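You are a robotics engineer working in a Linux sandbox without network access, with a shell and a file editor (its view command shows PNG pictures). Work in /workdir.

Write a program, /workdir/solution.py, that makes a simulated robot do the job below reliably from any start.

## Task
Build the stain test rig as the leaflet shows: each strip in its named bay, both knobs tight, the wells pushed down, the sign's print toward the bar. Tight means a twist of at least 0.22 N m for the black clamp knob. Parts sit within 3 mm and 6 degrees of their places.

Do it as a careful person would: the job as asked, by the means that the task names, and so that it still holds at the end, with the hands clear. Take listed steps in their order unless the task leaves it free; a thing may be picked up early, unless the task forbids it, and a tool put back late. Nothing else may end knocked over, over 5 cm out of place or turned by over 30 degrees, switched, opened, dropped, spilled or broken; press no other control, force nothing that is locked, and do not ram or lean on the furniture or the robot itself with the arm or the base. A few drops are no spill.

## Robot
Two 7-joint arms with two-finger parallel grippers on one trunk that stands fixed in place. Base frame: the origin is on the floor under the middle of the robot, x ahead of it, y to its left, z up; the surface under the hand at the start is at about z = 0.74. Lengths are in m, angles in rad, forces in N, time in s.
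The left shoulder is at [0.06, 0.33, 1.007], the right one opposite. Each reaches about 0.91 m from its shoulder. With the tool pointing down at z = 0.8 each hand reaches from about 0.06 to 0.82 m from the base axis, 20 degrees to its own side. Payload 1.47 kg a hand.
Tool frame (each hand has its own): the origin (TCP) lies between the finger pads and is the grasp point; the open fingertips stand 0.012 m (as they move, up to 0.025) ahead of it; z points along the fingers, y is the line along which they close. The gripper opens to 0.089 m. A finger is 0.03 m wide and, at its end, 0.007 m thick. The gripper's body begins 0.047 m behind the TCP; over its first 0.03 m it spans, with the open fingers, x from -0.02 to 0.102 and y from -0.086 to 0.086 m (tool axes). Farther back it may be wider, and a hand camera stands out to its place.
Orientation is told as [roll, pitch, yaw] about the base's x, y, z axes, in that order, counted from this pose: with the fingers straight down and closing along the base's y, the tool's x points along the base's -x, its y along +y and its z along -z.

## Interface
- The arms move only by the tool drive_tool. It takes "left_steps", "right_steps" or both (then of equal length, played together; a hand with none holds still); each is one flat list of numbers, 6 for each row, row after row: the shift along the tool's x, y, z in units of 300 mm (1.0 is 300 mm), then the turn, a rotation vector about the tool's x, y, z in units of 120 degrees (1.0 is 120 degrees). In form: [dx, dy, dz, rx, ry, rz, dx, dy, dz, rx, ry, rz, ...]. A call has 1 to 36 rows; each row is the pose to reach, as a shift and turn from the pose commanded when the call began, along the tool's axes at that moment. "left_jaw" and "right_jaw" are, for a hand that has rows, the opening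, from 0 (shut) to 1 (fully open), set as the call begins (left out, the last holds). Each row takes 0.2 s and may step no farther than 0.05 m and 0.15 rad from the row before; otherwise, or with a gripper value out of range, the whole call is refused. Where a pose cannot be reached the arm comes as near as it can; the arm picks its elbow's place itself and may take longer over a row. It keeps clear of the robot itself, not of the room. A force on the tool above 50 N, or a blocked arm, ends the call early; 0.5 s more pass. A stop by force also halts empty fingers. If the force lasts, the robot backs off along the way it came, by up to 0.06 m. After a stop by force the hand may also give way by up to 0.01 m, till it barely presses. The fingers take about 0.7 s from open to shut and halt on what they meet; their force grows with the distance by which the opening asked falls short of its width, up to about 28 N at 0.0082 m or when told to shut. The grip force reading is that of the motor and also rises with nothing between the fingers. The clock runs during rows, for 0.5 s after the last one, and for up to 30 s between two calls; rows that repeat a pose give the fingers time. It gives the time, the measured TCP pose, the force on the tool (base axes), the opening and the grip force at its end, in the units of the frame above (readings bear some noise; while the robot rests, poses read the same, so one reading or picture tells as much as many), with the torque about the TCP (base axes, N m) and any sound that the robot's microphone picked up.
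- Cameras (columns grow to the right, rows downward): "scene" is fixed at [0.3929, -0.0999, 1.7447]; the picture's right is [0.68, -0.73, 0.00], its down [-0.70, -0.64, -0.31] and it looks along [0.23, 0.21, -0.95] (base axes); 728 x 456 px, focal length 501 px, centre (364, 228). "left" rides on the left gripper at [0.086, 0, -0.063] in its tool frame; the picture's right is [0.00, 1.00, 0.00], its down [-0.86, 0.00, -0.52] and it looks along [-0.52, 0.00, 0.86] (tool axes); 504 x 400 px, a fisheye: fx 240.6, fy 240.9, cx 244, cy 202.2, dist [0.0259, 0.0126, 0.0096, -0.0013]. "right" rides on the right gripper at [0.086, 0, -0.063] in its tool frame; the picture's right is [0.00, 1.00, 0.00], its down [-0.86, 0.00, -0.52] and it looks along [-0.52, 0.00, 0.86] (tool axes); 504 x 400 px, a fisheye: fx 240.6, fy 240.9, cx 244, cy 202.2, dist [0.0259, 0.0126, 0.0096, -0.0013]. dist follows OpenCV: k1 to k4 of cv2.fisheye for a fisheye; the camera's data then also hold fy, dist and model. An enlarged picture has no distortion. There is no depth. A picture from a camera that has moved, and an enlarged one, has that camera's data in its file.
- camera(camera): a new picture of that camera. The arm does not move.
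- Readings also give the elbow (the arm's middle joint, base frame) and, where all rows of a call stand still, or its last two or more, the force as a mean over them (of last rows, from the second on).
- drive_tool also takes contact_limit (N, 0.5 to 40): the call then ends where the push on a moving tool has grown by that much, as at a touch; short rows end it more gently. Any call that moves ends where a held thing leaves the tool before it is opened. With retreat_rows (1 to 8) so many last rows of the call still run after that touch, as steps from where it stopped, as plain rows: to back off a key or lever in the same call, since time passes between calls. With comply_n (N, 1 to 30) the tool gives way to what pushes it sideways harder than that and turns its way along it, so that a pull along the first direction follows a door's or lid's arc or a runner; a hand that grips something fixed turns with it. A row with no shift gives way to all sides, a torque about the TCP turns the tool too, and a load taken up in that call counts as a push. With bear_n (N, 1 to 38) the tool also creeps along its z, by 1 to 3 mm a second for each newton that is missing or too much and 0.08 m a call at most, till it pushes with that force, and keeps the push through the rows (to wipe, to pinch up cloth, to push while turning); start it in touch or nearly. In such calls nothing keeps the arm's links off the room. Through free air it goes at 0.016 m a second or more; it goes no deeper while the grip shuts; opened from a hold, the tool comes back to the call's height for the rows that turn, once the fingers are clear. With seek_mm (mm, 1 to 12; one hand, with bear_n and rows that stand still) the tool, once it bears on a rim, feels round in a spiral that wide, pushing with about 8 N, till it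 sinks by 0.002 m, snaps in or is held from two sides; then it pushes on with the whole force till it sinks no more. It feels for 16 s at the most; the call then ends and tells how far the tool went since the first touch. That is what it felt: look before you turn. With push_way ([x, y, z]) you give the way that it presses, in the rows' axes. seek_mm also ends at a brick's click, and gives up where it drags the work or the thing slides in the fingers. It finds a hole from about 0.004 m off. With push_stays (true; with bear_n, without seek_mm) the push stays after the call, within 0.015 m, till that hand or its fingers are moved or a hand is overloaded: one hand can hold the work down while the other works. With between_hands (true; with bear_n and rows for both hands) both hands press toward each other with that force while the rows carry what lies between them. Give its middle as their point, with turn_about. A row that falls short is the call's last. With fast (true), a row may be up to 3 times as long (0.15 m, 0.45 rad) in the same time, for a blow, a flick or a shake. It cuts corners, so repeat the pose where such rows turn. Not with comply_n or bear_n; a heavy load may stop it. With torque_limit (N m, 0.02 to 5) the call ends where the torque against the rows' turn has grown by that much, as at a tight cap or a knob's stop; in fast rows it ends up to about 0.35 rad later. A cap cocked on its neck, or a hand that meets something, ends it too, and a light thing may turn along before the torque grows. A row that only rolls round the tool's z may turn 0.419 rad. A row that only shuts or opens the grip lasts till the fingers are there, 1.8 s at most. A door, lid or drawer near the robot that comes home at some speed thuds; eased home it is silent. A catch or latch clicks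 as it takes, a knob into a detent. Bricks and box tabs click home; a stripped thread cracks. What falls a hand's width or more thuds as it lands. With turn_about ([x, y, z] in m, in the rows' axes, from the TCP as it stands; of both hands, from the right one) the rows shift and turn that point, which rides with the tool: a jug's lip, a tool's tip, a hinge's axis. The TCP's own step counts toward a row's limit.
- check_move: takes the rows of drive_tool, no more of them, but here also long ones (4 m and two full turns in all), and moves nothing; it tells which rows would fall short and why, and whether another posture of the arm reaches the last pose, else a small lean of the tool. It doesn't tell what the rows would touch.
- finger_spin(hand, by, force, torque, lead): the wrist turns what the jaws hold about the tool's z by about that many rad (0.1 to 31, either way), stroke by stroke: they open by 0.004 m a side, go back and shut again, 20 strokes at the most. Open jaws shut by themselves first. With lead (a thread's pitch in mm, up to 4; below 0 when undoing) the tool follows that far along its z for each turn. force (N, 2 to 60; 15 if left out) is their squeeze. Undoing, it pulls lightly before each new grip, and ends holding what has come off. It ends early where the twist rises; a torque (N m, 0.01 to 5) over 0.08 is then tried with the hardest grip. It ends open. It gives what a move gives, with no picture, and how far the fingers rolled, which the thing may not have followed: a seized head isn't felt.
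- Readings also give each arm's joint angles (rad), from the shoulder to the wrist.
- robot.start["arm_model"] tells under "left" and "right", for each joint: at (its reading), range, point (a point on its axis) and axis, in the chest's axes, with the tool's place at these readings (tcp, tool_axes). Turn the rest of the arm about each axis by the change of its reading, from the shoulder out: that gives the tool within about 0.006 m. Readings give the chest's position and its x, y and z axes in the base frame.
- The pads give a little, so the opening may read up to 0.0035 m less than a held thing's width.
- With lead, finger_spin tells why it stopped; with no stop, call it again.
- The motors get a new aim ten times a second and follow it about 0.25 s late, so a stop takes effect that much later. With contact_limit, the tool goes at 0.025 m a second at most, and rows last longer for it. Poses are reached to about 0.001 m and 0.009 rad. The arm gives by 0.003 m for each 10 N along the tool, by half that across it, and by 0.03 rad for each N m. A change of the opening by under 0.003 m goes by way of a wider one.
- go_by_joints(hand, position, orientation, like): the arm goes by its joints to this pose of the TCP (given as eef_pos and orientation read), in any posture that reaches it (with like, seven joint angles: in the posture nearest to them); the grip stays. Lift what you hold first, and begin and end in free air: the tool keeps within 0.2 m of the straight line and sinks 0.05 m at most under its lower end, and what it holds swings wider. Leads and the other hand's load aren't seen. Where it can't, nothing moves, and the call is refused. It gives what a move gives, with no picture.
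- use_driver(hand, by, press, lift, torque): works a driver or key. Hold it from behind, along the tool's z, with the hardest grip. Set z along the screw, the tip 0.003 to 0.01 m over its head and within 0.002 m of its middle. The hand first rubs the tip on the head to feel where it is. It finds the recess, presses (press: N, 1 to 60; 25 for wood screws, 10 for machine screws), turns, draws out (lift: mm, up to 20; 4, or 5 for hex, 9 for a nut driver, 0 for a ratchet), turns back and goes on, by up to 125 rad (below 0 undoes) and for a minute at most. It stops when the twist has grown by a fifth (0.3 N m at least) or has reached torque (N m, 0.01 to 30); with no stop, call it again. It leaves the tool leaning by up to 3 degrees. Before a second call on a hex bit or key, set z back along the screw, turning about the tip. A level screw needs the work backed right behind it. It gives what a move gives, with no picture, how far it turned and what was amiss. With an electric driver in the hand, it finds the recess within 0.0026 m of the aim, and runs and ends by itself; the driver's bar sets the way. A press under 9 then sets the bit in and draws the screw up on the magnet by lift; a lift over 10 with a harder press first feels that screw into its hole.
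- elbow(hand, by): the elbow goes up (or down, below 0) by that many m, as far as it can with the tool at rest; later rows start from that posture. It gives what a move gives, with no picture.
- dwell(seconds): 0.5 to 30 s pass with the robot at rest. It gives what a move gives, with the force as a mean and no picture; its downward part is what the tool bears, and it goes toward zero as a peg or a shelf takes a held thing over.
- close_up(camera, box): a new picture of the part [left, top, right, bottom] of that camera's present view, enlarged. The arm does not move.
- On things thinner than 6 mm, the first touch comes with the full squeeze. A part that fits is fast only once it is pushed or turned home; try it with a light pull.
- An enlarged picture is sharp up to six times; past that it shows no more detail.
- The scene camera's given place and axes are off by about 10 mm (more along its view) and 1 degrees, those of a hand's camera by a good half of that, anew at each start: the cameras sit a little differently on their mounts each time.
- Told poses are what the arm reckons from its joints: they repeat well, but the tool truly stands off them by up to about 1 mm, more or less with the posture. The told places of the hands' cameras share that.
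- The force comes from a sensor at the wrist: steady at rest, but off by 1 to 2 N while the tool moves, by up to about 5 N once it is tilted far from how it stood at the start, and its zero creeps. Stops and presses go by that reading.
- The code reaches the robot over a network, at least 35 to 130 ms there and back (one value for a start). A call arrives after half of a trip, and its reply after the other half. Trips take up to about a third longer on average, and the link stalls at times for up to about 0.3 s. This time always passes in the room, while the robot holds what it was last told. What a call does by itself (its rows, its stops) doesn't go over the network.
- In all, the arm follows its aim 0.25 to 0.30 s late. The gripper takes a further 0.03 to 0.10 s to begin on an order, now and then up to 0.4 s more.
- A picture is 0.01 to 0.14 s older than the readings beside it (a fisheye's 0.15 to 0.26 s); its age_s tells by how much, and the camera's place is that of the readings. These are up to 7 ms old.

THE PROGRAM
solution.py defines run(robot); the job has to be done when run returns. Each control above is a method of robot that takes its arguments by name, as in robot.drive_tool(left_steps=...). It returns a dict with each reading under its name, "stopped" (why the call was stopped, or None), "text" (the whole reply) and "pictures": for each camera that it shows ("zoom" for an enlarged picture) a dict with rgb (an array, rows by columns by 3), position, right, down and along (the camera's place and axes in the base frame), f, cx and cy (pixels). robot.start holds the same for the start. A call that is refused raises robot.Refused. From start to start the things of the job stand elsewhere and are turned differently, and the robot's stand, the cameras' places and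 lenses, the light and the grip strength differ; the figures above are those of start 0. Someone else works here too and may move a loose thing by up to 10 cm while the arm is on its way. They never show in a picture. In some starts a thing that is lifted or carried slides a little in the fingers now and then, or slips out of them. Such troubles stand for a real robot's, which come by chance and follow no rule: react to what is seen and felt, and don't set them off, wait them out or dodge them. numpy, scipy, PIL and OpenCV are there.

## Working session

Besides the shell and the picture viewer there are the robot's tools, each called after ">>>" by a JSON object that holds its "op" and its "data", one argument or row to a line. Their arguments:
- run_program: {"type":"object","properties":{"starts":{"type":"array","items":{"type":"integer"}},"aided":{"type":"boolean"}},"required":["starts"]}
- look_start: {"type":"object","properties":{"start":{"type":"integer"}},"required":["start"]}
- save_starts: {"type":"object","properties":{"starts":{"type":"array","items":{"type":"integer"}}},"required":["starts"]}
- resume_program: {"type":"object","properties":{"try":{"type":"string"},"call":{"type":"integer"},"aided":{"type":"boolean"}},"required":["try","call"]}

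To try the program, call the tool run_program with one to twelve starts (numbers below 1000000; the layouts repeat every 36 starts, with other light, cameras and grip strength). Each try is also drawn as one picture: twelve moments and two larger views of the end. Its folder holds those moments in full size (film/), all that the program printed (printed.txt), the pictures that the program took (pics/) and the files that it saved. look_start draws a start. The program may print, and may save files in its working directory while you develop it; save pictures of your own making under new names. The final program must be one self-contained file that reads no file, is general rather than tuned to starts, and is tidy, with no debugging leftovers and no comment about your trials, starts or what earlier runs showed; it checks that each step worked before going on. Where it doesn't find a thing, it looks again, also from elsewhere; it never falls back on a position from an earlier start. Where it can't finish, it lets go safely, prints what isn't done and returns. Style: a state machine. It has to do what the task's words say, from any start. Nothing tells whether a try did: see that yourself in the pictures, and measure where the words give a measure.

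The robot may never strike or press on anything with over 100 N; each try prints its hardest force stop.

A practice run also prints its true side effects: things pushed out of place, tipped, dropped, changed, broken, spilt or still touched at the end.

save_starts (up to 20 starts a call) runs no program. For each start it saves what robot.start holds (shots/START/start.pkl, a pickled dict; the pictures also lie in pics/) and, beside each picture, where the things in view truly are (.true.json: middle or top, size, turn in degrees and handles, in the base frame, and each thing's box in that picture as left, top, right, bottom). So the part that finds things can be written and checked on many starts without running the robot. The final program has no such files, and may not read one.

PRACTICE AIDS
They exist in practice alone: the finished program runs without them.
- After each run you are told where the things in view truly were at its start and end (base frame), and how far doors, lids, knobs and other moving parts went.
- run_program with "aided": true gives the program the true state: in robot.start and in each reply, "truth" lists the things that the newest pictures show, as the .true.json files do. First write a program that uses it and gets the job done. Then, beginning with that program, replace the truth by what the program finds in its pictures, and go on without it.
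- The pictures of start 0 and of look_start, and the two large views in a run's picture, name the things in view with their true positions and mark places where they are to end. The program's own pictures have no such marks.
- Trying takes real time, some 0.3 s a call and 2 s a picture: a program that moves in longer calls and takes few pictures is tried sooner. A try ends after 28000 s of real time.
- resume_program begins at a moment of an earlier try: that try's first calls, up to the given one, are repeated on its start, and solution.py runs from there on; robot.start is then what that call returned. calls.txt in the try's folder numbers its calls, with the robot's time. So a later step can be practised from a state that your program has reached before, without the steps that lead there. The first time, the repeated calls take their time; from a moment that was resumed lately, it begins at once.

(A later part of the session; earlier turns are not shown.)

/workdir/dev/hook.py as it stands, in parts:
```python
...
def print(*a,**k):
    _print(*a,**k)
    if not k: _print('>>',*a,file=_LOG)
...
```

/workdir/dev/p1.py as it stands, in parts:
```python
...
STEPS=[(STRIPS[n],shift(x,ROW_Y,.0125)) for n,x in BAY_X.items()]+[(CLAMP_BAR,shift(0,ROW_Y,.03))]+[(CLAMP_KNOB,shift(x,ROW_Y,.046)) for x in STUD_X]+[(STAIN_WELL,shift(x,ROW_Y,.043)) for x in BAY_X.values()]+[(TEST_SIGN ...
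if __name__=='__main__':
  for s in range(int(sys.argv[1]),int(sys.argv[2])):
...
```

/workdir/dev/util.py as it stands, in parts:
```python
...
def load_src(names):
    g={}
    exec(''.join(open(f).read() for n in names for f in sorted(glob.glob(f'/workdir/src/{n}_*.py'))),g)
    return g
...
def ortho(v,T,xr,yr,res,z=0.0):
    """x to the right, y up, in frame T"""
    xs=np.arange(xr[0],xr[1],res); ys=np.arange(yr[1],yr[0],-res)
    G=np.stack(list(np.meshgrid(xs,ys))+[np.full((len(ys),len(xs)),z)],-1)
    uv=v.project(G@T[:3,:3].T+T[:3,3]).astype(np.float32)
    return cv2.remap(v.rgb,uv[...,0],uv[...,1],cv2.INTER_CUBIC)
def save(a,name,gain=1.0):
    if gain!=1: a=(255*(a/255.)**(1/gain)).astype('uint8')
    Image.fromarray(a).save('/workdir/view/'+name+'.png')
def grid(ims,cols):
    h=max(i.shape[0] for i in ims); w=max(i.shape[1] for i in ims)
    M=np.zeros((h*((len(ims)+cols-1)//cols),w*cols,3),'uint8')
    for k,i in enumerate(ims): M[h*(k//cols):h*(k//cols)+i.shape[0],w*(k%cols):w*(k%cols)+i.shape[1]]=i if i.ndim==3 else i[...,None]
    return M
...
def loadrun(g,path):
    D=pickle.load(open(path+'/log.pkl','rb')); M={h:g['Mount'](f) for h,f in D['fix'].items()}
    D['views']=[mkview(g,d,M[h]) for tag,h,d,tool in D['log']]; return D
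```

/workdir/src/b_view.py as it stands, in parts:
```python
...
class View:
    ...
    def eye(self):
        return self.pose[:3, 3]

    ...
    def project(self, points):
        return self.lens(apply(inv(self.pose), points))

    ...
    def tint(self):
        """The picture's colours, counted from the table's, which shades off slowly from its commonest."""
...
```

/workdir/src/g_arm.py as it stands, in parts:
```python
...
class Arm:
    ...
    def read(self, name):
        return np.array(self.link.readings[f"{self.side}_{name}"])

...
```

>>> {"op": "run_program", "data": {
  "starts": [4,5,6,7,8,9,10,11],
  "aided": true
}}

```text
start 4: the program ran to its end; ended at 439 s after 294 calls; force stops 0; side effects: none; picture: runs/014_start4/film.png
truly, at the start (base frame, m): test rig base middle [0.474, -0.005, 0.773], turned 20.0 degrees; plastic test strip middle [0.793, 0.397, 0.752], turned 78.0 degrees; pine test strip middle [0.467, 0.271, 0.752], turned 173.0 degrees; composite test strip middle [0.567, 0.492, 0.752], turned -163.0 degrees; red clamp bar middle [0.718, -0.01, 0.757], turned -94.0 degrees; white stain well middle [0.63, -0.285, 0.758], turned -31.0 degrees; white stain well middle [0.743, -0.252, 0.758], turned -174.0 degrees; white stain well middle [0.497, -0.3, 0.758], turned -29.0 degrees; yellow test sign middle [0.661, 0.245, 0.782], turned -70.0 degrees; black clamp knob middle [0.543, -0.371, 0.751], turned -158.0 degrees; black clamp knob middle [0.502, -0.197, 0.751], turned 158.0 degrees; pine card stand middle [0.66, 0.245, 0.752], turned -70.0 degrees; east letter tile middle [0.543, -0.48, 0.75], turned -170.0 degrees; pine bar rest middle [0.718, -0.01, 0.746], turned -94.0 degrees
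truly, at the end (base frame, m): test rig base middle [0.474, -0.005, 0.773], turned 20.0 degrees; plastic test strip middle [0.405, -0.035, 0.767], turned 20.0 degrees; pine test strip middle [0.477, -0.009, 0.767], turned -160.0 degrees; composite test strip middle [0.548, 0.017, 0.767], turned -160.0 degrees; red clamp bar middle [0.547, 0.027, 0.785], turned -135.0 degrees; white stain well middle [0.545, -0.085, 0.761], turned 10.0 degrees; white stain well middle [0.551, 0.012, 0.808], turned -121.0 degrees; white stain well middle [0.429, -0.072, 0.808], turned -79.0 degrees; yellow test sign middle [0.524, 0.126, 0.75], turned 16.0 degrees; black clamp knob middle [0.626, -0.024, 0.766], turned -148.0 degrees; black clamp knob middle [0.414, -0.103, 0.766], turned 121.0 degrees; pine card stand middle [0.66, 0.245, 0.752], turned -70.0 degrees; pine bar rest middle [0.718, -0.01, 0.746], turned -94.0 degrees; east letter tile middle [0.543, -0.48, 0.75], turned -170.0 degrees; orange compass point middle [0.551, -0.56, 0.75], turned 86.0 degrees; cream compass point middle [0.556, -0.639, 0.75], turned -82.0 degrees
done: plastic strip in its bay
done: pine strip in its bay
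done: composite strip in its bay

start 5: the program ran to its end; ended at 451 s after 280 calls; force stops 0; side effects: none; picture: runs/014_start5/film.png
truly, at the start (base frame, m): test rig base middle [0.604, 0.091, 0.773], turned -89.0 degrees; plastic test strip middle [0.526, 0.372, 0.752], turned -3.0 degrees; pine test strip middle [0.577, 0.52, 0.752], turned -33.0 degrees; composite test strip middle [0.684, 0.503, 0.752], turned -95.0 degrees; red clamp bar middle [0.735, 0.101, 0.757], turned -90.0 degrees; white stain well middle [0.494, -0.131, 0.758], turned -175.0 degrees; white stain well middle [0.474, -0.031, 0.758], turned 66.0 degrees; white stain well middle [0.464, 0.182, 0.758], turned 99.0 degrees; yellow test sign middle [0.713, 0.375, 0.782], turned -93.0 degrees; black clamp knob middle [0.818, -0.133, 0.751], turned 117.0 degrees; black clamp knob middle [0.639, -0.142, 0.751], turned -9.0 degrees; pine bar rest middle [0.735, 0.101, 0.746], turned -90.0 degrees; east letter tile middle [0.543, -0.38, 0.75], turned -170.0 degrees; south letter tile middle [0.633, -0.38, 0.75], turned 5.0 degrees
truly, at the end (base frame, m): test rig base middle [0.604, 0.091, 0.773], turned -89.0 degrees; plastic test strip middle [0.525, 0.372, 0.752], turned -2.0 degrees; pine test strip middle [0.598, 0.092, 0.767], turned -89.0 degrees; composite test strip middle [0.6, 0.016, 0.767], turned -89.0 degrees; red clamp bar middle [0.655, 0.092, 0.78], turned -89.0 degrees; white stain well middle [0.469, -0.106, 0.755], turned -136.0 degrees; white stain well middle [0.577, 0.052, 0.789], turned 61.0 degrees; white stain well middle [0.464, 0.181, 0.758], turned 96.0 degrees; yellow test sign middle [0.718, 0.19, 0.751], turned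 -85.0 degrees; black clamp knob middle [0.87, -0.043, 0.751], turned 32.0 degrees; black clamp knob middle [0.754, 0.122, 0.753], turned 173.0 degrees; pine bar rest middle [0.734, 0.101, 0.746], turned -91.0 degrees; leaflet middle [0.907, 0.22, 0.873], turned -87.0 degrees; pine card stand middle [0.712, 0.375, 0.752], turned -94.0 degrees; cream compass point middle [0.556, -0.539, 0.75], turned -82.0 degrees; orange compass point middle [0.551, -0.46, 0.75], turned 86.0 degrees
done: pine strip in its bay
done: composite strip in its bay

start 6: the program ran to its end; ended at 505 s after 340 calls; force stops 0; side effects: rig knob1 on the floor; picture: runs/014_start6/film.png
truly, at the start (base frame, m): test rig base middle [0.492, 0.02, 0.773], turned 12.0 degrees; plastic test strip middle [0.49, 0.369, 0.752], turned 174.0 degrees; pine test strip middle [0.641, 0.445, 0.752], turned 57.0 degrees; composite test strip middle [0.474, 0.2, 0.752], turned 97.0 degrees; red clamp bar middle [0.743, -0.005, 0.757], turned -90.0 degrees; white stain well middle [0.505, -0.156, 0.758], turned 117.0 degrees; white stain well middle [0.739, -0.248, 0.758], turned -20.0 degrees; white stain well middle [0.613, -0.155, 0.758], turned 47.0 degrees; yellow test sign middle [0.613, 0.289, 0.782], turned -84.0 degrees; black clamp knob middle [0.452, -0.225, 0.751], turned 108.0 degrees; black clamp knob middle [0.694, -0.403, 0.751], turned -76.0 degrees; pine card stand middle [0.612, 0.288, 0.752], turned -84.0 degrees; east letter tile middle [0.543, -0.48, 0.75], turned -170.0 degrees; pine bar rest middle [0.743, -0.005, 0.746], turned -90.0 degrees
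truly, at the end (base frame, m): test rig base middle [0.489, 0.019, 0.773], turned 12.0 degrees; plastic test strip middle [0.416, -0.001, 0.767], turned 12.0 degrees; pine test strip middle [0.491, 0.014, 0.767], turned 12.0 degrees; composite test strip middle [0.565, 0.029, 0.767], turned 12.0 degrees; red clamp bar middle [0.493, 0.003, 0.797], turned 16.0 degrees; white stain well middle [0.458, -0.06, 0.773], turned 146.0 degrees; white stain well middle [0.564, 0.024, 0.808], turned -5.0 degrees; white stain well middle [0.547, -0.048, 0.773], turned 79.0 degrees; yellow test sign middle [0.53, 0.147, 0.741], turned -166.0 degrees; black clamp knob middle [0.693, -0.098, 0.758], turned 34.0 degrees; pine card stand middle [0.611, 0.288, 0.752], turned -84.0 degrees; pine bar rest middle [0.743, -0.005, 0.746], turned -90.0 degrees; east letter tile middle [0.543, -0.48, 0.75], turned -170.0 degrees; orange compass point middle [0.551, -0.56, 0.75], turned 86.0 degrees; cream compass point middle [0.556, -0.639, 0.75], turned -82.0 degrees; leaflet middle [0.93, 0.087, 0.873], turned -89.0 degrees
done: plastic strip in its bay
done: pine strip in its bay
done: composite strip in its bay
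edge grip t 503.8 [0.5011 0.1369 0.7666] yaw 1.801 F [-3.6 -1.4 16.4] M [0.04 0.1  0.03] w 0.0 22.0

start 7: the program ran to its end; ended at 448 s after 287 calls; force stops 0; side effects: none; picture: runs/014_start7/film.png
truly, at the start (base frame, m): test rig base middle [0.516, -0.045, 0.773], turned -166.0 degrees; plastic test strip middle [0.491, 0.13, 0.752], turned -89.0 degrees; pine test strip middle [0.544, 0.255, 0.752], turned 170.0 degrees; composite test strip middle [0.78, 0.253, 0.752], turned -124.0 degrees; red clamp bar middle [0.755, -0.134, 0.757], turned -88.0 degrees; white stain well middle [0.687, -0.331, 0.758], turned -41.0 degrees; white stain well middle [0.441, -0.209, 0.758], turned -101.0 degrees; white stain well middle [0.631, -0.237, 0.758], turned 159.0 degrees; yellow test sign middle [0.667, 0.214, 0.782], turned -59.0 degrees; black clamp knob middle [0.665, -0.485, 0.751], turned -80.0 degrees; black clamp knob middle [0.518, -0.272, 0.751], turned 126.0 degrees; pine card stand middle [0.666, 0.213, 0.752], turned -59.0 degrees; pine bar rest middle [0.755, -0.134, 0.746], turned -88.0 degrees
truly, at the end (base frame, m): test rig base middle [0.516, -0.045, 0.773], turned -166.0 degrees; plastic test strip middle [0.491, 0.13, 0.752], turned -89.0 degrees; pine test strip middle [0.515, -0.04, 0.767], turned 14.0 degrees; composite test strip middle [0.78, 0.253, 0.752], turned -124.0 degrees; red clamp bar middle [0.515, -0.041, 0.785], turned -166.0 degrees; white stain well middle [0.533, -0.219, 0.755], turned -17.0 degrees; white stain well middle [0.515, -0.035, 0.801], turned 32.0 degrees; white stain well middle [0.588, -0.017, 0.801], turned -162.0 degrees; yellow test sign middle [0.667, 0.214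, 0.782], turned -59.0 degrees; black clamp knob middle [0.579, -0.132, 0.757], turned -136.0 degrees; black clamp knob middle [0.662, -0.229, 0.751], turned 115.0 degrees; pine card stand middle [0.666, 0.213, 0.752], turned -59.0 degrees; east letter tile middle [0.543, -0.58, 0.75], turned -170.0 degrees; orange compass point middle [0.551, -0.66, 0.75], turned 86.0 degrees; leaflet middle [0.915, -0.077, 0.873], turned -92.0 degrees; pine bar rest middle [0.755, -0.134, 0.746], turned -88.0 degrees
done: pine strip in its bay
done: clamp bar on the studs

start 8: the program ran to its end; ended at 481 s after 312 calls; force stops 0; side effects: none; picture: runs/014_start8/film.png
truly, at the start (base frame, m): test rig base middle [0.613, -0.083, 0.773], turned -91.0 degrees; plastic test strip middle [0.419, -0.067, 0.752], turned 122.0 degrees; pine test strip middle [0.444, 0.319, 0.752], turned -39.0 degrees; composite test strip middle [0.586, 0.252, 0.752], turned -67.0 degrees; red clamp bar middle [0.746, -0.022, 0.757], turned -93.0 degrees; white stain well middle [0.455, -0.419, 0.758], turned -148.0 degrees; white stain well middle [0.459, -0.231, 0.758], turned -57.0 degrees; white stain well middle [0.684, -0.397, 0.758], turned -156.0 degrees; yellow test sign middle [0.727, 0.254, 0.782], turned -109.0 degrees; black clamp knob middle [0.839, -0.347, 0.751], turned -153.0 degrees; black clamp knob middle [0.651, -0.31, 0.751], turned -134.0 degrees; east letter tile middle [0.543, -0.53, 0.75], turned -170.0 degrees; south letter tile middle [0.633, -0.53, 0.75], turned 5.0 degrees; pine bar rest middle [0.746, -0.022, 0.746], turned -93.0 degrees; orange compass point middle [0.551, -0.61, 0.75], turned 86.0 degrees; pine card stand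 middle [0.726, 0.255, 0.752], turned -109.0 degrees
truly, at the end (base frame, m): test rig base middle [0.613, -0.083, 0.773], turned -91.0 degrees; plastic test strip middle [0.609, -0.007, 0.767], turned 89.0 degrees; pine test strip middle [0.608, -0.083, 0.767], turned -91.0 degrees; composite test strip middle [0.606, -0.159, 0.767], turned -91.0 degrees; red clamp bar middle [0.608, -0.083, 0.785], turned 89.0 degrees; white stain well middle [0.573, -0.301, 0.758], turned -151.0 degrees; white stain well middle [0.467, -0.1, 0.758], turned -67.0 degrees; white stain well middle [0.688, -0.161, 0.773], turned -131.0 degrees; yellow test sign middle [0.704, 0.129, 0.748], turned -97.0 degrees; black clamp knob middle [0.711, -0.147, 0.751], turned -178.0 degrees; black clamp knob middle [0.766, 0.005, 0.758], turned -58.0 degrees; pine bar rest middle [0.746, -0.014, 0.746], turned -94.0 degrees; leaflet middle [0.917, 0.007, 0.873], turned -93.0 degrees; pine card stand middle [0.73, 0.253, 0.752], turned -111.0 degrees; east letter tile middle [0.543, -0.53, 0.75], turned -170.0 degrees; orange compass point middle [0.551, -0.61, 0.75], turned 86.0 degrees
done: plastic strip in its bay
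done: pine strip in its bay
done: composite strip in its bay
done: clamp bar on the studs

start 9: the program ran to its end; ended at 450 s after 309 calls; force stops 0; side effects: rig knob2 on the floor; picture: runs/014_start9/film.png
truly, at the start (base frame, m): test rig base middle [0.584, -0.044, 0.773], turned -93.0 degrees; plastic test strip middle [0.408, 0.103, 0.752], turned -106.0 degrees; pine test strip middle [0.574, 0.409, 0.752], turned 162.0 degrees; composite test strip middle [0.617, 0.228, 0.752], turned -166.0 degrees; red clamp bar middle [0.725, 0.004, 0.757], turned -90.0 degrees; white stain well middle [0.559, -0.399, 0.758], turned -180.0 degrees; white stain well middle [0.685, -0.351, 0.758], turned -65.0 degrees; white stain well middle [0.446, -0.269, 0.758], turned 49.0 degrees; yellow test sign middle [0.717, 0.253, 0.782], turned -55.0 degrees; black clamp knob middle [0.729, -0.284, 0.751], turned 138.0 degrees; black clamp knob middle [0.407, -0.095, 0.751], turned 157.0 degrees; pine card stand middle [0.716, 0.252, 0.752], turned -55.0 degrees; pine bar rest middle [0.725, 0.004, 0.746], turned -90.0 degrees
truly, at the end (base frame, m): test rig base middle [0.584, -0.044, 0.773], turned -93.0 degrees; plastic test strip middle [0.583, 0.031, 0.767], turned -93.0 degrees; pine test strip middle [0.58, -0.044, 0.767], turned 87.0 degrees; composite test strip middle [0.574, -0.12, 0.767], turned -94.0 degrees; red clamp bar middle [0.654, -0.036, 0.772], turned -92.0 degrees; white stain well middle [0.587, -0.249, 0.758], turned 147.0 degrees; white stain well middle [0.645, -0.161, 0.795], turned -41.0 degrees; white stain well middle [0.562, -0.086, 0.792], turned -42.0 degrees; yellow test sign middle [0.696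, 0.047, 0.763], turned -91.0 degrees; black clamp knob middle [0.576, -0.34, 0.751], turned 22.0 degrees; pine bar rest middle [0.725, 0.004, 0.746], turned -90.0 degrees; pine card stand middle [0.719, 0.255, 0.752], turned -56.0 degrees; leaflet middle [0.91, -0.005, 0.873], turned -91.0 degrees; east letter tile middle [0.543, -0.48, 0.75], turned -170.0 degrees; orange compass point middle [0.551, -0.56, 0.75], turned 86.0 degrees; cream compass point middle [0.556, -0.639, 0.75], turned -82.0 degrees
done: plastic strip in its bay
done: pine strip in its bay

start 10: the program ran to its end; ended at 483 s after 319 calls; force stops 0; side effects: none; picture: runs/014_start10/film.png
truly, at the start (base frame, m): test rig base middle [0.606, -0.088, 0.773], turned -89.0 degrees; plastic test strip middle [0.569, 0.159, 0.752], turned 43.0 degrees; pine test strip middle [0.641, 0.334, 0.752], turned -76.0 degrees; composite test strip middle [0.784, 0.181, 0.752], turned -123.0 degrees; red clamp bar middle [0.756, -0.132, 0.757], turned -88.0 degrees; white stain well middle [0.42, -0.189, 0.758], turned 176.0 degrees; white stain well middle [0.404, -0.439, 0.758], turned -23.0 degrees; white stain well middle [0.747, -0.333, 0.758], turned -94.0 degrees; yellow test sign middle [0.688, 0.23, 0.782], turned -91.0 degrees; black clamp knob middle [0.653, -0.328, 0.751], turned 5.0 degrees; black clamp knob middle [0.586, -0.413, 0.751], turned 81.0 degrees; east letter tile middle [0.543, -0.58, 0.75], turned -170.0 degrees; orange compass point middle [0.551, -0.66, 0.75], turned 86.0 degrees; pine card stand middle [0.686, 0.23, 0.752], turned -91.0 degrees; cream compass point middle [0.556, -0.739, 0.75], turned -82.0 degrees; south letter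 tile middle [0.633, -0.58, 0.75], turned 5.0 degrees
truly, at the end (base frame, m): test rig base middle [0.606, -0.088, 0.773], turned -89.0 degrees; plastic test strip middle [0.616, 0.158, 0.752], turned -83.0 degrees; pine test strip middle [0.637, 0.011, 0.774], turned -88.0 degrees; composite test strip middle [0.664, -0.067, 0.782], turned -95.0 degrees; red clamp bar middle [0.631, -0.091, 0.788], turned -88.0 degrees; white stain well middle [0.468, -0.084, 0.755], turned 100.0 degrees; white stain well middle [0.532, -0.299, 0.755], turned 161.0 degrees; white stain well middle [0.555, -0.212, 0.769], turned -72.0 degrees; yellow test sign middle [0.697, 0.111, 0.75], turned -87.0 degrees; black clamp knob middle [0.569, 0.004, 0.771], turned 95.0 degrees; black clamp knob middle [0.606, -0.362, 0.751], turned -119.0 degrees; pine card stand middle [0.687, 0.231, 0.752], turned -91.0 degrees; pine bar rest middle [0.757, -0.132, 0.746], turned -88.0 degrees; leaflet middle [0.922, -0.095, 0.873], turned -87.0 degrees; east letter tile middle [0.543, -0.58, 0.75], turned -170.0 degrees; orange compass point middle [0.551, -0.66, 0.75], turned 86.0 degrees

start 11: the program ran to its end; ended at 431 s after 291 calls; force stops 0; side effects: rig knob1 on the floor; picture: runs/014_start11/film.png
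truly, at the start (base frame, m): test rig base middle [0.52, 0.023, 0.773], turned 2.0 degrees; plastic test strip middle [0.501, 0.205, 0.752], turned -124.0 degrees; pine test strip middle [0.592, 0.453, 0.752], turned 60.0 degrees; composite test strip middle [0.732, 0.335, 0.752], turned -176.0 degrees; red clamp bar middle [0.74, 0.03, 0.757], turned -90.0 degrees; white stain well middle [0.772, -0.306, 0.758], turned 63.0 degrees; white stain well middle [0.611, -0.134, 0.758], turned -104.0 degrees; white stain well middle [0.521, -0.168, 0.758], turned -121.0 degrees; yellow test sign middle [0.635, 0.285, 0.782], turned -100.0 degrees; black clamp knob middle [0.642, -0.195, 0.751], turned 105.0 degrees; black clamp knob middle [0.616, -0.372, 0.751], turned -123.0 degrees; pine card stand middle [0.634, 0.285, 0.752], turned -100.0 degrees; east letter tile middle [0.543, -0.48, 0.75], turned -170.0 degrees
truly, at the end (base frame, m): test rig base middle [0.52, 0.023, 0.773], turned 2.0 degrees; plastic test strip middle [0.445, 0.016, 0.767], turned -178.0 degrees; pine test strip middle [0.521, 0.018, 0.767], turned 2.0 degrees; composite test strip middle [0.597, 0.021, 0.767], turned -179.0 degrees; red clamp bar middle [0.52, 0.019, 0.785], turned 1.0 degrees; white stain well middle [0.633, -0.102, 0.755], turned -176.0 degrees; white stain well middle [0.678, -0.169, 0.758], turned -145.0 degrees; white stain well middle [0.489, -0.097, 0.755], turned -178.0 degrees; yellow test sign middle [0.598, 0.208, 0.749], turned -57.0 degrees; black clamp knob middle [0.717, -0.159, 0.751], turned 161.0 degrees; pine card stand middle [0.634, 0.285, 0.752], turned -100.0 degrees; pine bar rest middle [0.739, 0.03, 0.746], turned -90.0 degrees; east letter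 tile middle [0.543, -0.48, 0.75], turned -170.0 degrees; orange compass point middle [0.551, -0.56, 0.75], turned 86.0 degrees; cream compass point middle [0.556, -0.639, 0.75], turned -82.0 degrees; leaflet middle [0.931, -0.061, 0.873], turned -89.0 degrees
done: plastic strip in its bay
done: pine strip in its bay
done: composite strip in its bay
done: clamp bar on the studs
```

```bash
cd /workdir; for d in runs/014_*; do echo == $d; grep -E "^(DROP|trouble|END|build|flat)" $d/trace.txt | sed 's/array//' | cut -c1-130; done
```

```text
== runs/014_start10
build 0
DROP plastic strip let go [(([-0.246,  0.011, -0.003]), 180, 0.088)]
DROP pine strip let go [(([-0.1  ,  0.031,  0.019]), 0, 0.01)]
DROP composite strip let go [(([-0.024,  0.069,  0.024]), 0, 0.021)]
DROP clamp bar let go [(([0.003, 0.024, 0.033]), 17, 0.051)]
DROP knob let go [(([-0.092, -0.038,  0.016]), 160, 0.023)]
DROP knob let go [(([ 0.274, -0.004, -0.004]), 180, 0.103)]
DROP well let go [(([-0.005, -0.139,  0.   ]), 90, 0.105)]
DROP well let go [(([ 0.141, -0.048,  0.015]), 90, 0.109)]
DROP well let go [(([ 0.211, -0.077,  0.   ]), 90, 0.064)]
DROP sign let go [(([-0.198,  0.091, -0.005]), 90, 0.066)]
== runs/014_start11
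build 4
DROP knob let go [(([ 0.084, -0.398, -0.004]), 0, 0.399)]
DROP knob let go [(([ 0.192, -0.188, -0.004]), 180, 0.085)]
DROP well let go [(([-0.034, -0.12 ,  0.   ]), 90, 0.038)]
DROP well let go [(([-0.034, -0.12 ,  0.   ]), 90, 0.066)]
DROP well let go [(([ 0.11 , -0.129,  0.   ]), 90, 0.094)]
DROP sign let go [(([ 0.084,  0.182, -0.006]), 80, 0.05)]
== runs/014_start4
build 3
DROP clamp bar let go [(([0.08 , 0.006, 0.03 ]), 0, 0.008)]
DROP knob let go [(([-0.089, -0.071,  0.011]), 0, 0.029)]
DROP knob let go [(([ 0.137, -0.069,  0.011]), 0, 0.03)]
DROP well let go [(([-0.064, -0.047,  0.053]), 0, 0.043)]
DROP well let go [(([ 0.04 , -0.099,  0.006]), 60, 0.05)]
DROP well let go [(([ 0.079, -0.01 ,  0.053]), 0, 0.026)]
DROP sign let go [(([ 0.092,  0.106, -0.005]), 75, 0.029)]
== runs/014_start5
build 3
trouble stopped in row 7 (left hand): the held thing left the tool; the commanded pose is now the measured one
DROP plastic strip trouble [(([-0.281, -0.075, -0.003]), 0, 0.06)]
DROP clamp bar let go [(([0.   , 0.051, 0.025]), 24, 0.016)]
DROP knob let go [(([-0.028,  0.151, -0.002]), 172, 0.091)]
DROP knob let go [(([-0.028,  0.151, -0.002]), 172, 0.183)]
trouble stopped in row 1 (left hand): the held thing left the tool; the commanded pose is now the measured one
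DROP well trouble [(([-0.091, -0.138,  0.003]), 0, 0.037)]
DROP well let go [(([ 0.039, -0.027,  0.034]), 55, 0.019)]
trouble stopped in row 2 (left hand): the held thing left the tool; the commanded pose is now the measured one
DROP well trouble [(([ 0.196, -0.137,  0.   ]), 90, 0.061)]
DROP sign let go [(([-0.097,  0.116, -0.004]), 89, 0.021)]
== runs/014_start6
build 4
trouble stopped in row 4 (right hand): the held thing left the tool; the commanded pose is now the measured one
DROP clamp bar trouble [(([ 0.001, -0.016,  0.042]), 11, 0.031)]
DROP knob let go [(([ 0.118, -0.454, -0.004]), 0, 0.501)]
DROP knob let go [(([ 0.177, -0.155,  0.003]), 90, 0.043)]
DROP well let go [(([-0.046, -0.071,  0.018]), 0, 0.019)]
DROP well let go [(([ 0.043, -0.077,  0.018]), 0, 0.03)]
DROP well let go [(([ 0.074, -0.01 ,  0.053]), 14, 0.041)]
DROP sign let go [(([ 0.034,  0.117, -0.014]), 90, 0.072)]
flat sign view 75 [{'name': 'yellow test sign', 'centre': [0.5, 0.14, 0.741], 'size': [0.08, 0.003, 0.06], 'yaw': -167.0, 'tilt': 
END stopped in row 3 (left hand): the held thing left the tool; the commanded pose is now the measured one
== runs/014_start7
build 4
trouble stopped in row 7 (left hand): the held thing left the tool; the commanded pose is now the measured one
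DROP plastic strip trouble [(([-0.019, -0.177, -0.003]), 0, 0.033)]
trouble stopped in row 7 (left hand): the held thing left the tool; the commanded pose is now the measured one
DROP composite strip trouble [(([-0.33 , -0.224, -0.003]), 0, 0.047)]
DROP knob let go [(([-0.096,  0.213, -0.004]), 0, 0.138)]
DROP knob let go [(([-0.039,  0.099,  0.002]), 90, 0.045)]
DROP well let go [(([-0.076, -0.011,  0.046]), 42, 0.041)]
DROP well let go [(([-0.001, -0.011,  0.046]), 60, 0.012)]
DROP well let go [(([0.027, 0.172, 0.   ]), 90, 0.114)]
trouble the sign is not where it was seen
DROP sign trouble [(([-0.209, -0.215,  0.027]), 2, 0.045)]
== runs/014_start8
build 4
DROP knob let go [(([-0.092,  0.151,  0.003]), 90, 0.129)]
DROP knob let go [(([ 0.061,  0.099, -0.004]), 180, 0.119)]
DROP well let go [(([ 0.018, -0.146,  0.003]), 180, 0.097)]
DROP well let go [(([0.075, 0.076, 0.018]), 0, 0.024)]
DROP well let go [(([ 0.217, -0.037,  0.003]), 180, 0.048)]
DROP sign let go [(([-0.215,  0.087, -0.007]), 103, 0.102)]
== runs/014_start9
build 2
DROP composite strip let go [(([ 0.075, -0.005,  0.012]), 0, 0.034)]
DROP clamp bar let go [(([-0.013,  0.07 ,  0.017]), 0, 0.026)]
DROP knob let go [(([ 0.23 ,  0.161, -0.004]), 0, 0.334)]
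DROP knob let go [(([ 0.295,  0.011, -0.004]), 180, 0.173)]
DROP well let go [(([ 0.043, -0.019,  0.037]), 125, 0.035)]
DROP well let go [(([0.112, 0.069, 0.04 ]), 0, 0.038)]
DROP well let go [(([0.204, 0.017, 0.003]), 0, 0.013)]
DROP sign let go [(([-0.099,  0.106,  0.008]), 42, 0.06)]
```

```bash
cd /workdir
cat > dev/drops.py <<'E'
from util import *
def drops(g,runs=None):
    for path in sorted(glob.glob('/workdir/runs/014_start*'),key=lambda p:int(p.split('start')[1])):
        s=int(path.split('start')[1])
        if runs and s not in runs: continue
        D=loadrun(g,path); seen=[]; D['fallen']=[]
        for i,d in enumerate(D['drops']):
            key=d['kind'].split()[0]+' test' if 'strip' in d['kind'] else d['kind']
            c=[t for t in d['truth'] if key in t['name']]
            known=[p[:3,3] for n,p,b in d['parts'] if n==d['kind']]+[p for n,p in seen if n==d['kind']]
            c=[t for t in c if all(np.linalg.norm(t['centre']-p)>.012 for p in known)]
            c=sorted(c,key=lambda t:np.linalg.norm(t['centre']-d['place']))
            t=c[0] if c and np.linalg.norm(c[0]['centre'][:2]-d['place'][:2])<.22 else None
            if t: seen.append((d['kind'],np.array(t['centre'])))
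            yield f'{s}.{i}',D,d,[D['views'][n] for n in d['views']],t
def crop(v,c,r,n=130,im=None,sc=1):
    p=v.project(np.array(c,float)); h=max(12,int(r*v.focal[0]/np.linalg.norm(v.eye-c)))
    if im is None: im=(255*(v.rgb/255.)**(1/1.4)).astype('uint8')
    return cv2.resize(cv2.getRectSubPix(im,(2*h*sc,2*h*sc),tuple(((p+.5)*sc-.5).tolist())),(n,n),interpolation=cv2.INTER_AREA if 2*h*sc>n else cv2.INTER_CUBIC)
if __name__=='__main__':
    g=load_src('abcdef'); ims=[]
    for name,D,d,V,t in drops(g):
        if not t: continue
        v=(g['nearest'](V,np.array(t['centre']),1) or V)[0]
        im=crop(v,t['centre'],max(t['size'])*.6+.025); cv2.putText(im,name,(2,12),0,.45,(0,255,0)); ims.append(im)
    save(grid(ims,10),'a1')
E
python dev/drops.py
```

```text
(no output)
```

View /workdir/view/a1.png

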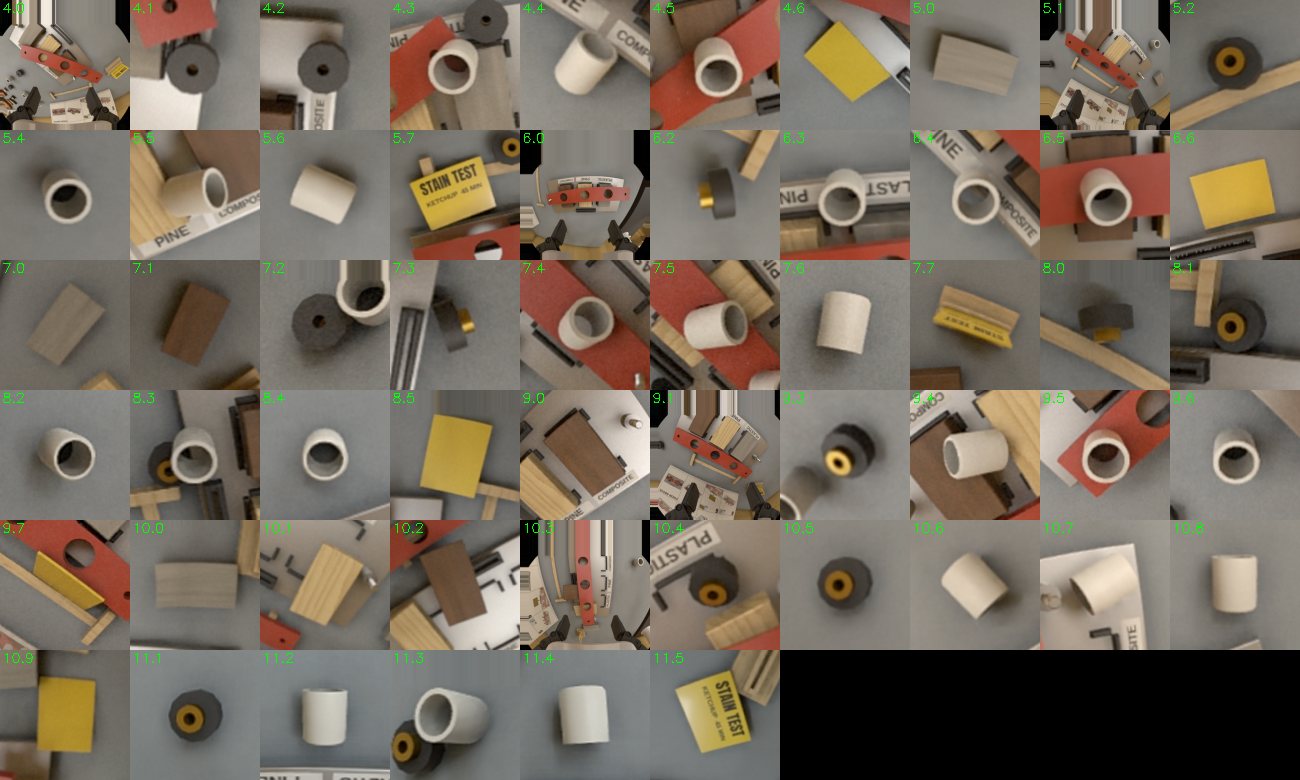

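```bash
cd /workdir && cat > dev/v3.py <<'E'
from drops import *
g=load_src('abcdef'); ims=[]
for name,D,d,V,t in drops(g,[11,10]):
    if name in('11.5','10.9'):
        for key,xr,yr,res,zs in (('stand',.06,.04,.0003,(.752,.764)),('rest',.15,.04,.0004,(.748,.752))):
            c=[t for t in d['truth'] if key in t['name']][0]; print(c)
            v=g['nearest'](D['views'][20:],np.array(c['centre']),40); v=[w for w in v if w.dist is not None and (key=='rest' or w.n>=d['views'][0])]
            v=min(v,key=lambda w:np.linalg.norm(w.eye[:2]-c['centre'][:2]))
            if (key,name) in(('stand','11.5'),('rest','11.5')):
                for z in zs: ims.append(ortho(v,g['level'](*c['centre'][:2],z,np.radians(c['yaw'])),(-xr,xr),(-yr,yr),res))
    if name=='10.5':
        v=g['nearest'](V,np.array(t['centre']),1)[0]; ims.append(ortho(v,g['level'](*t['centre'][:2],.762,0),(-.025,.025),(-.025,.025),.0002)); ims.append(ims[-1]*0)
save(grid(ims,2),'a1',1.4)
E
python dev/v3.py | cut -c1-150
```

```text
{'name': 'pine card stand', 'centre': [0.687, 0.231, 0.752], 'size': [0.1, 0.05, 0.024], 'yaw': -91.0, 'tilt': 0, 'foot_top_z': [0.74, 0.764]}
{'name': 'pine bar rest', 'centre': [0.757, -0.132, 0.746], 'size': [0.232, 0.06, 0.012], 'yaw': -88.0, 'tilt': 0, 'foot_top_z': [0.74, 0.752]}
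{'name': 'pine card stand', 'centre': [0.634, 0.285, 0.752], 'size': [0.1, 0.05, 0.024], 'yaw': -100.0, 'tilt': 0, 'foot_top_z': [0.74, 0.764]}
{'name': 'pine bar rest', 'centre': [0.739, 0.03, 0.746], 'size': [0.232, 0.06, 0.012], 'yaw': -90.0, 'tilt': 0, 'foot_top_z': [0.74, 0.752]}
```

View /workdir/view/a1.png

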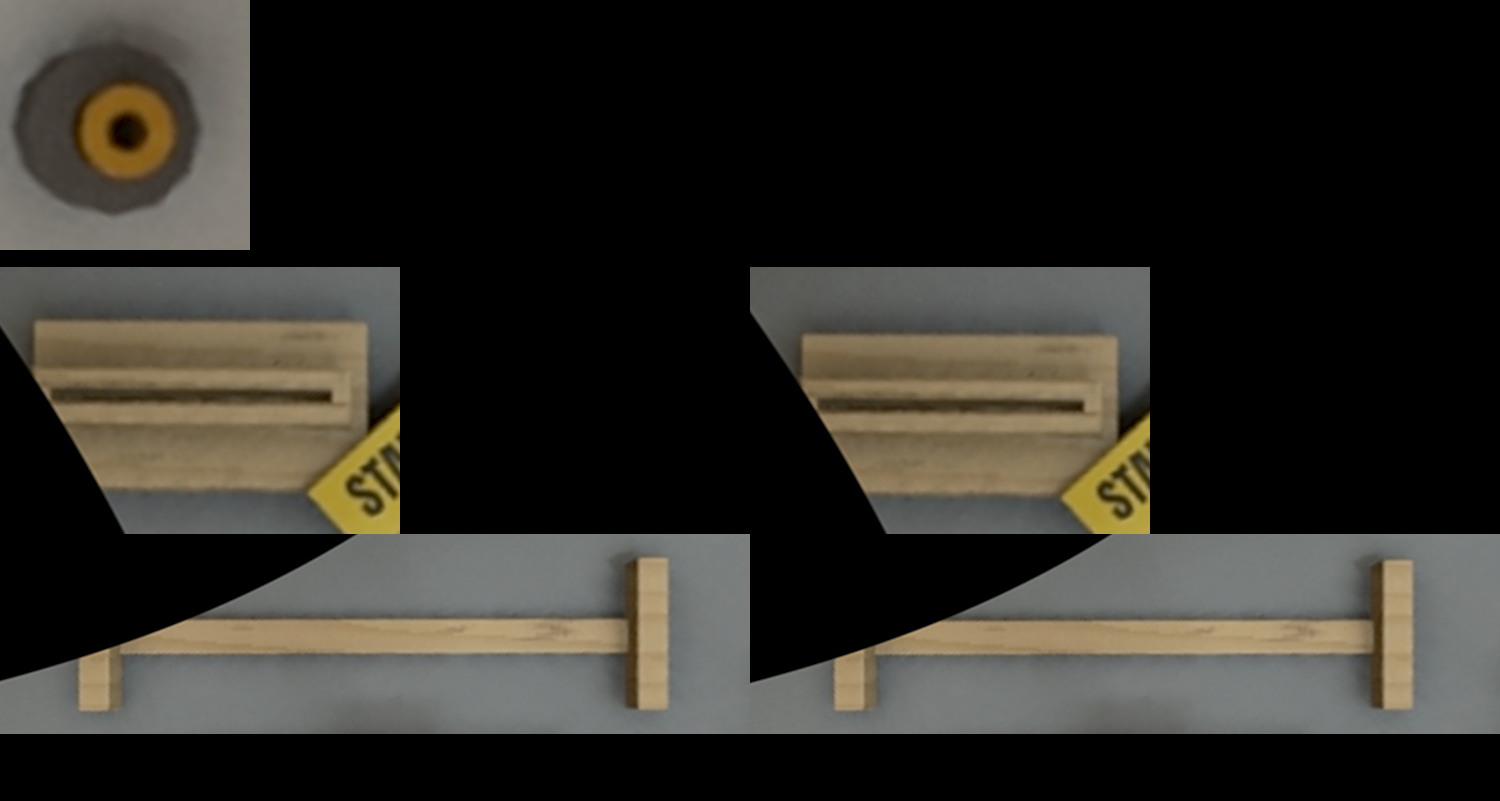

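```bash
cd /workdir && cat > dev/v4.py <<'E'
from drops import *
g=load_src('abcdef'); D=loadrun(g,'runs/011_start3'); v=D['views'][97]
st=[s for s in D['states'] if s[0]=='grasp'][-1]; T=[p for n,p,b in st[3]['parts'] if n=='sign'][0]
im=ortho(v,T@g['turn'](g['X']*np.pi/2),(-.04,.04),(-.03,.03),.0005,z=.0015)
t=g['tints'](im.astype(float))
print('rows',[(30-k, round(float(t[2*k:2*k+4,16:-16,2].mean()),2)) for k in range(0,60,2)])
print('cols',[(k-40, round(float(t[20:50,2*k:2*k+4,2].mean()),2)) for k in (0,2,4,6,8,70,72,74,76,78)])
for name,D,d,V,t in drops(g,[5,7,10]):
    if t and name in('5.2','10.5'):
        for v in V: print(name,v.tint[tuple(np.rint(v.project(np.array(t['centre'])+[.007,0,.011])).astype(int)[::-1])])
print(open('runs/014_start7/trace.txt').read().split('APPROACH')[-1][:500])
E
python dev/v4.py; grep -h "grip_force\|wall" runs/014_start7/trace.txt | head -1 | cut -c1-200
```

```text
rows [(30, 4.76), (28, 4.76), (26, 4.69), (24, 3.84), (22, 4.0), (20, 4.15), (18, 4.08), (16, 4.13), (14, 4.09), (12, 4.08), (10, 4.18), (8, 4.77), (6, 4.82), (4, 4.82), (2, 4.82), (0, 4.82), (-2, 4.64), (-4, 4.49), (-6, 4.49), (-8, 4.62), (-10, 4.81), (-12, 4.81), (-14, 4.81), (-16, 4.8), (-18, 4.78), (-20, 4.78), (-22, 4.76), (-24, 4.72), (-26, 4.67), (-28, 4.55)]
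cols [(-40, 4.76), (-38, 4.76), (-36, 4.77), (-34, 4.73), (-32, 4.15), (30, 4.8), (32, 4.81), (34, 4.81), (36, 4.81), (38, 4.81)]
5.2 [ 0.355   1.1707 -0.2181]
5.2 [ 0.4895  1.5123 -0.7321]
5.2 [ 0.3437  1.0166 -0.2934]
10.5 [ 0.4226  1.278  -0.4074]
10.5 [0.1943 0.8566 0.5768]
10.5 [ 0.4105  1.1186 -0.3798]
 call 274 view 60 left [0.6674 0.213  0.93  ] 0.0888
    fit approach sign v [60] sup 0.47 seen 1.00 [-0.   0.9 -0.6] [ 1.7 -1.4 -0.8]
trouble the sign is not where it was seen
DROP sign trouble [(array([-0.209, -0.215,  0.027]), 2, 0.045)]

    wall 0.48900000000000016 rig [ 0.516  -0.0458] -165.7 clamp[ 0.756 -0.134  0.757]-87/0 sign[0.668 0.213 0.783]121/0 plast[0.492 0.129 0.752]-88/0 pine [0.544 0.254 0.751]170/0 compo[0.781 0.252 0.
```

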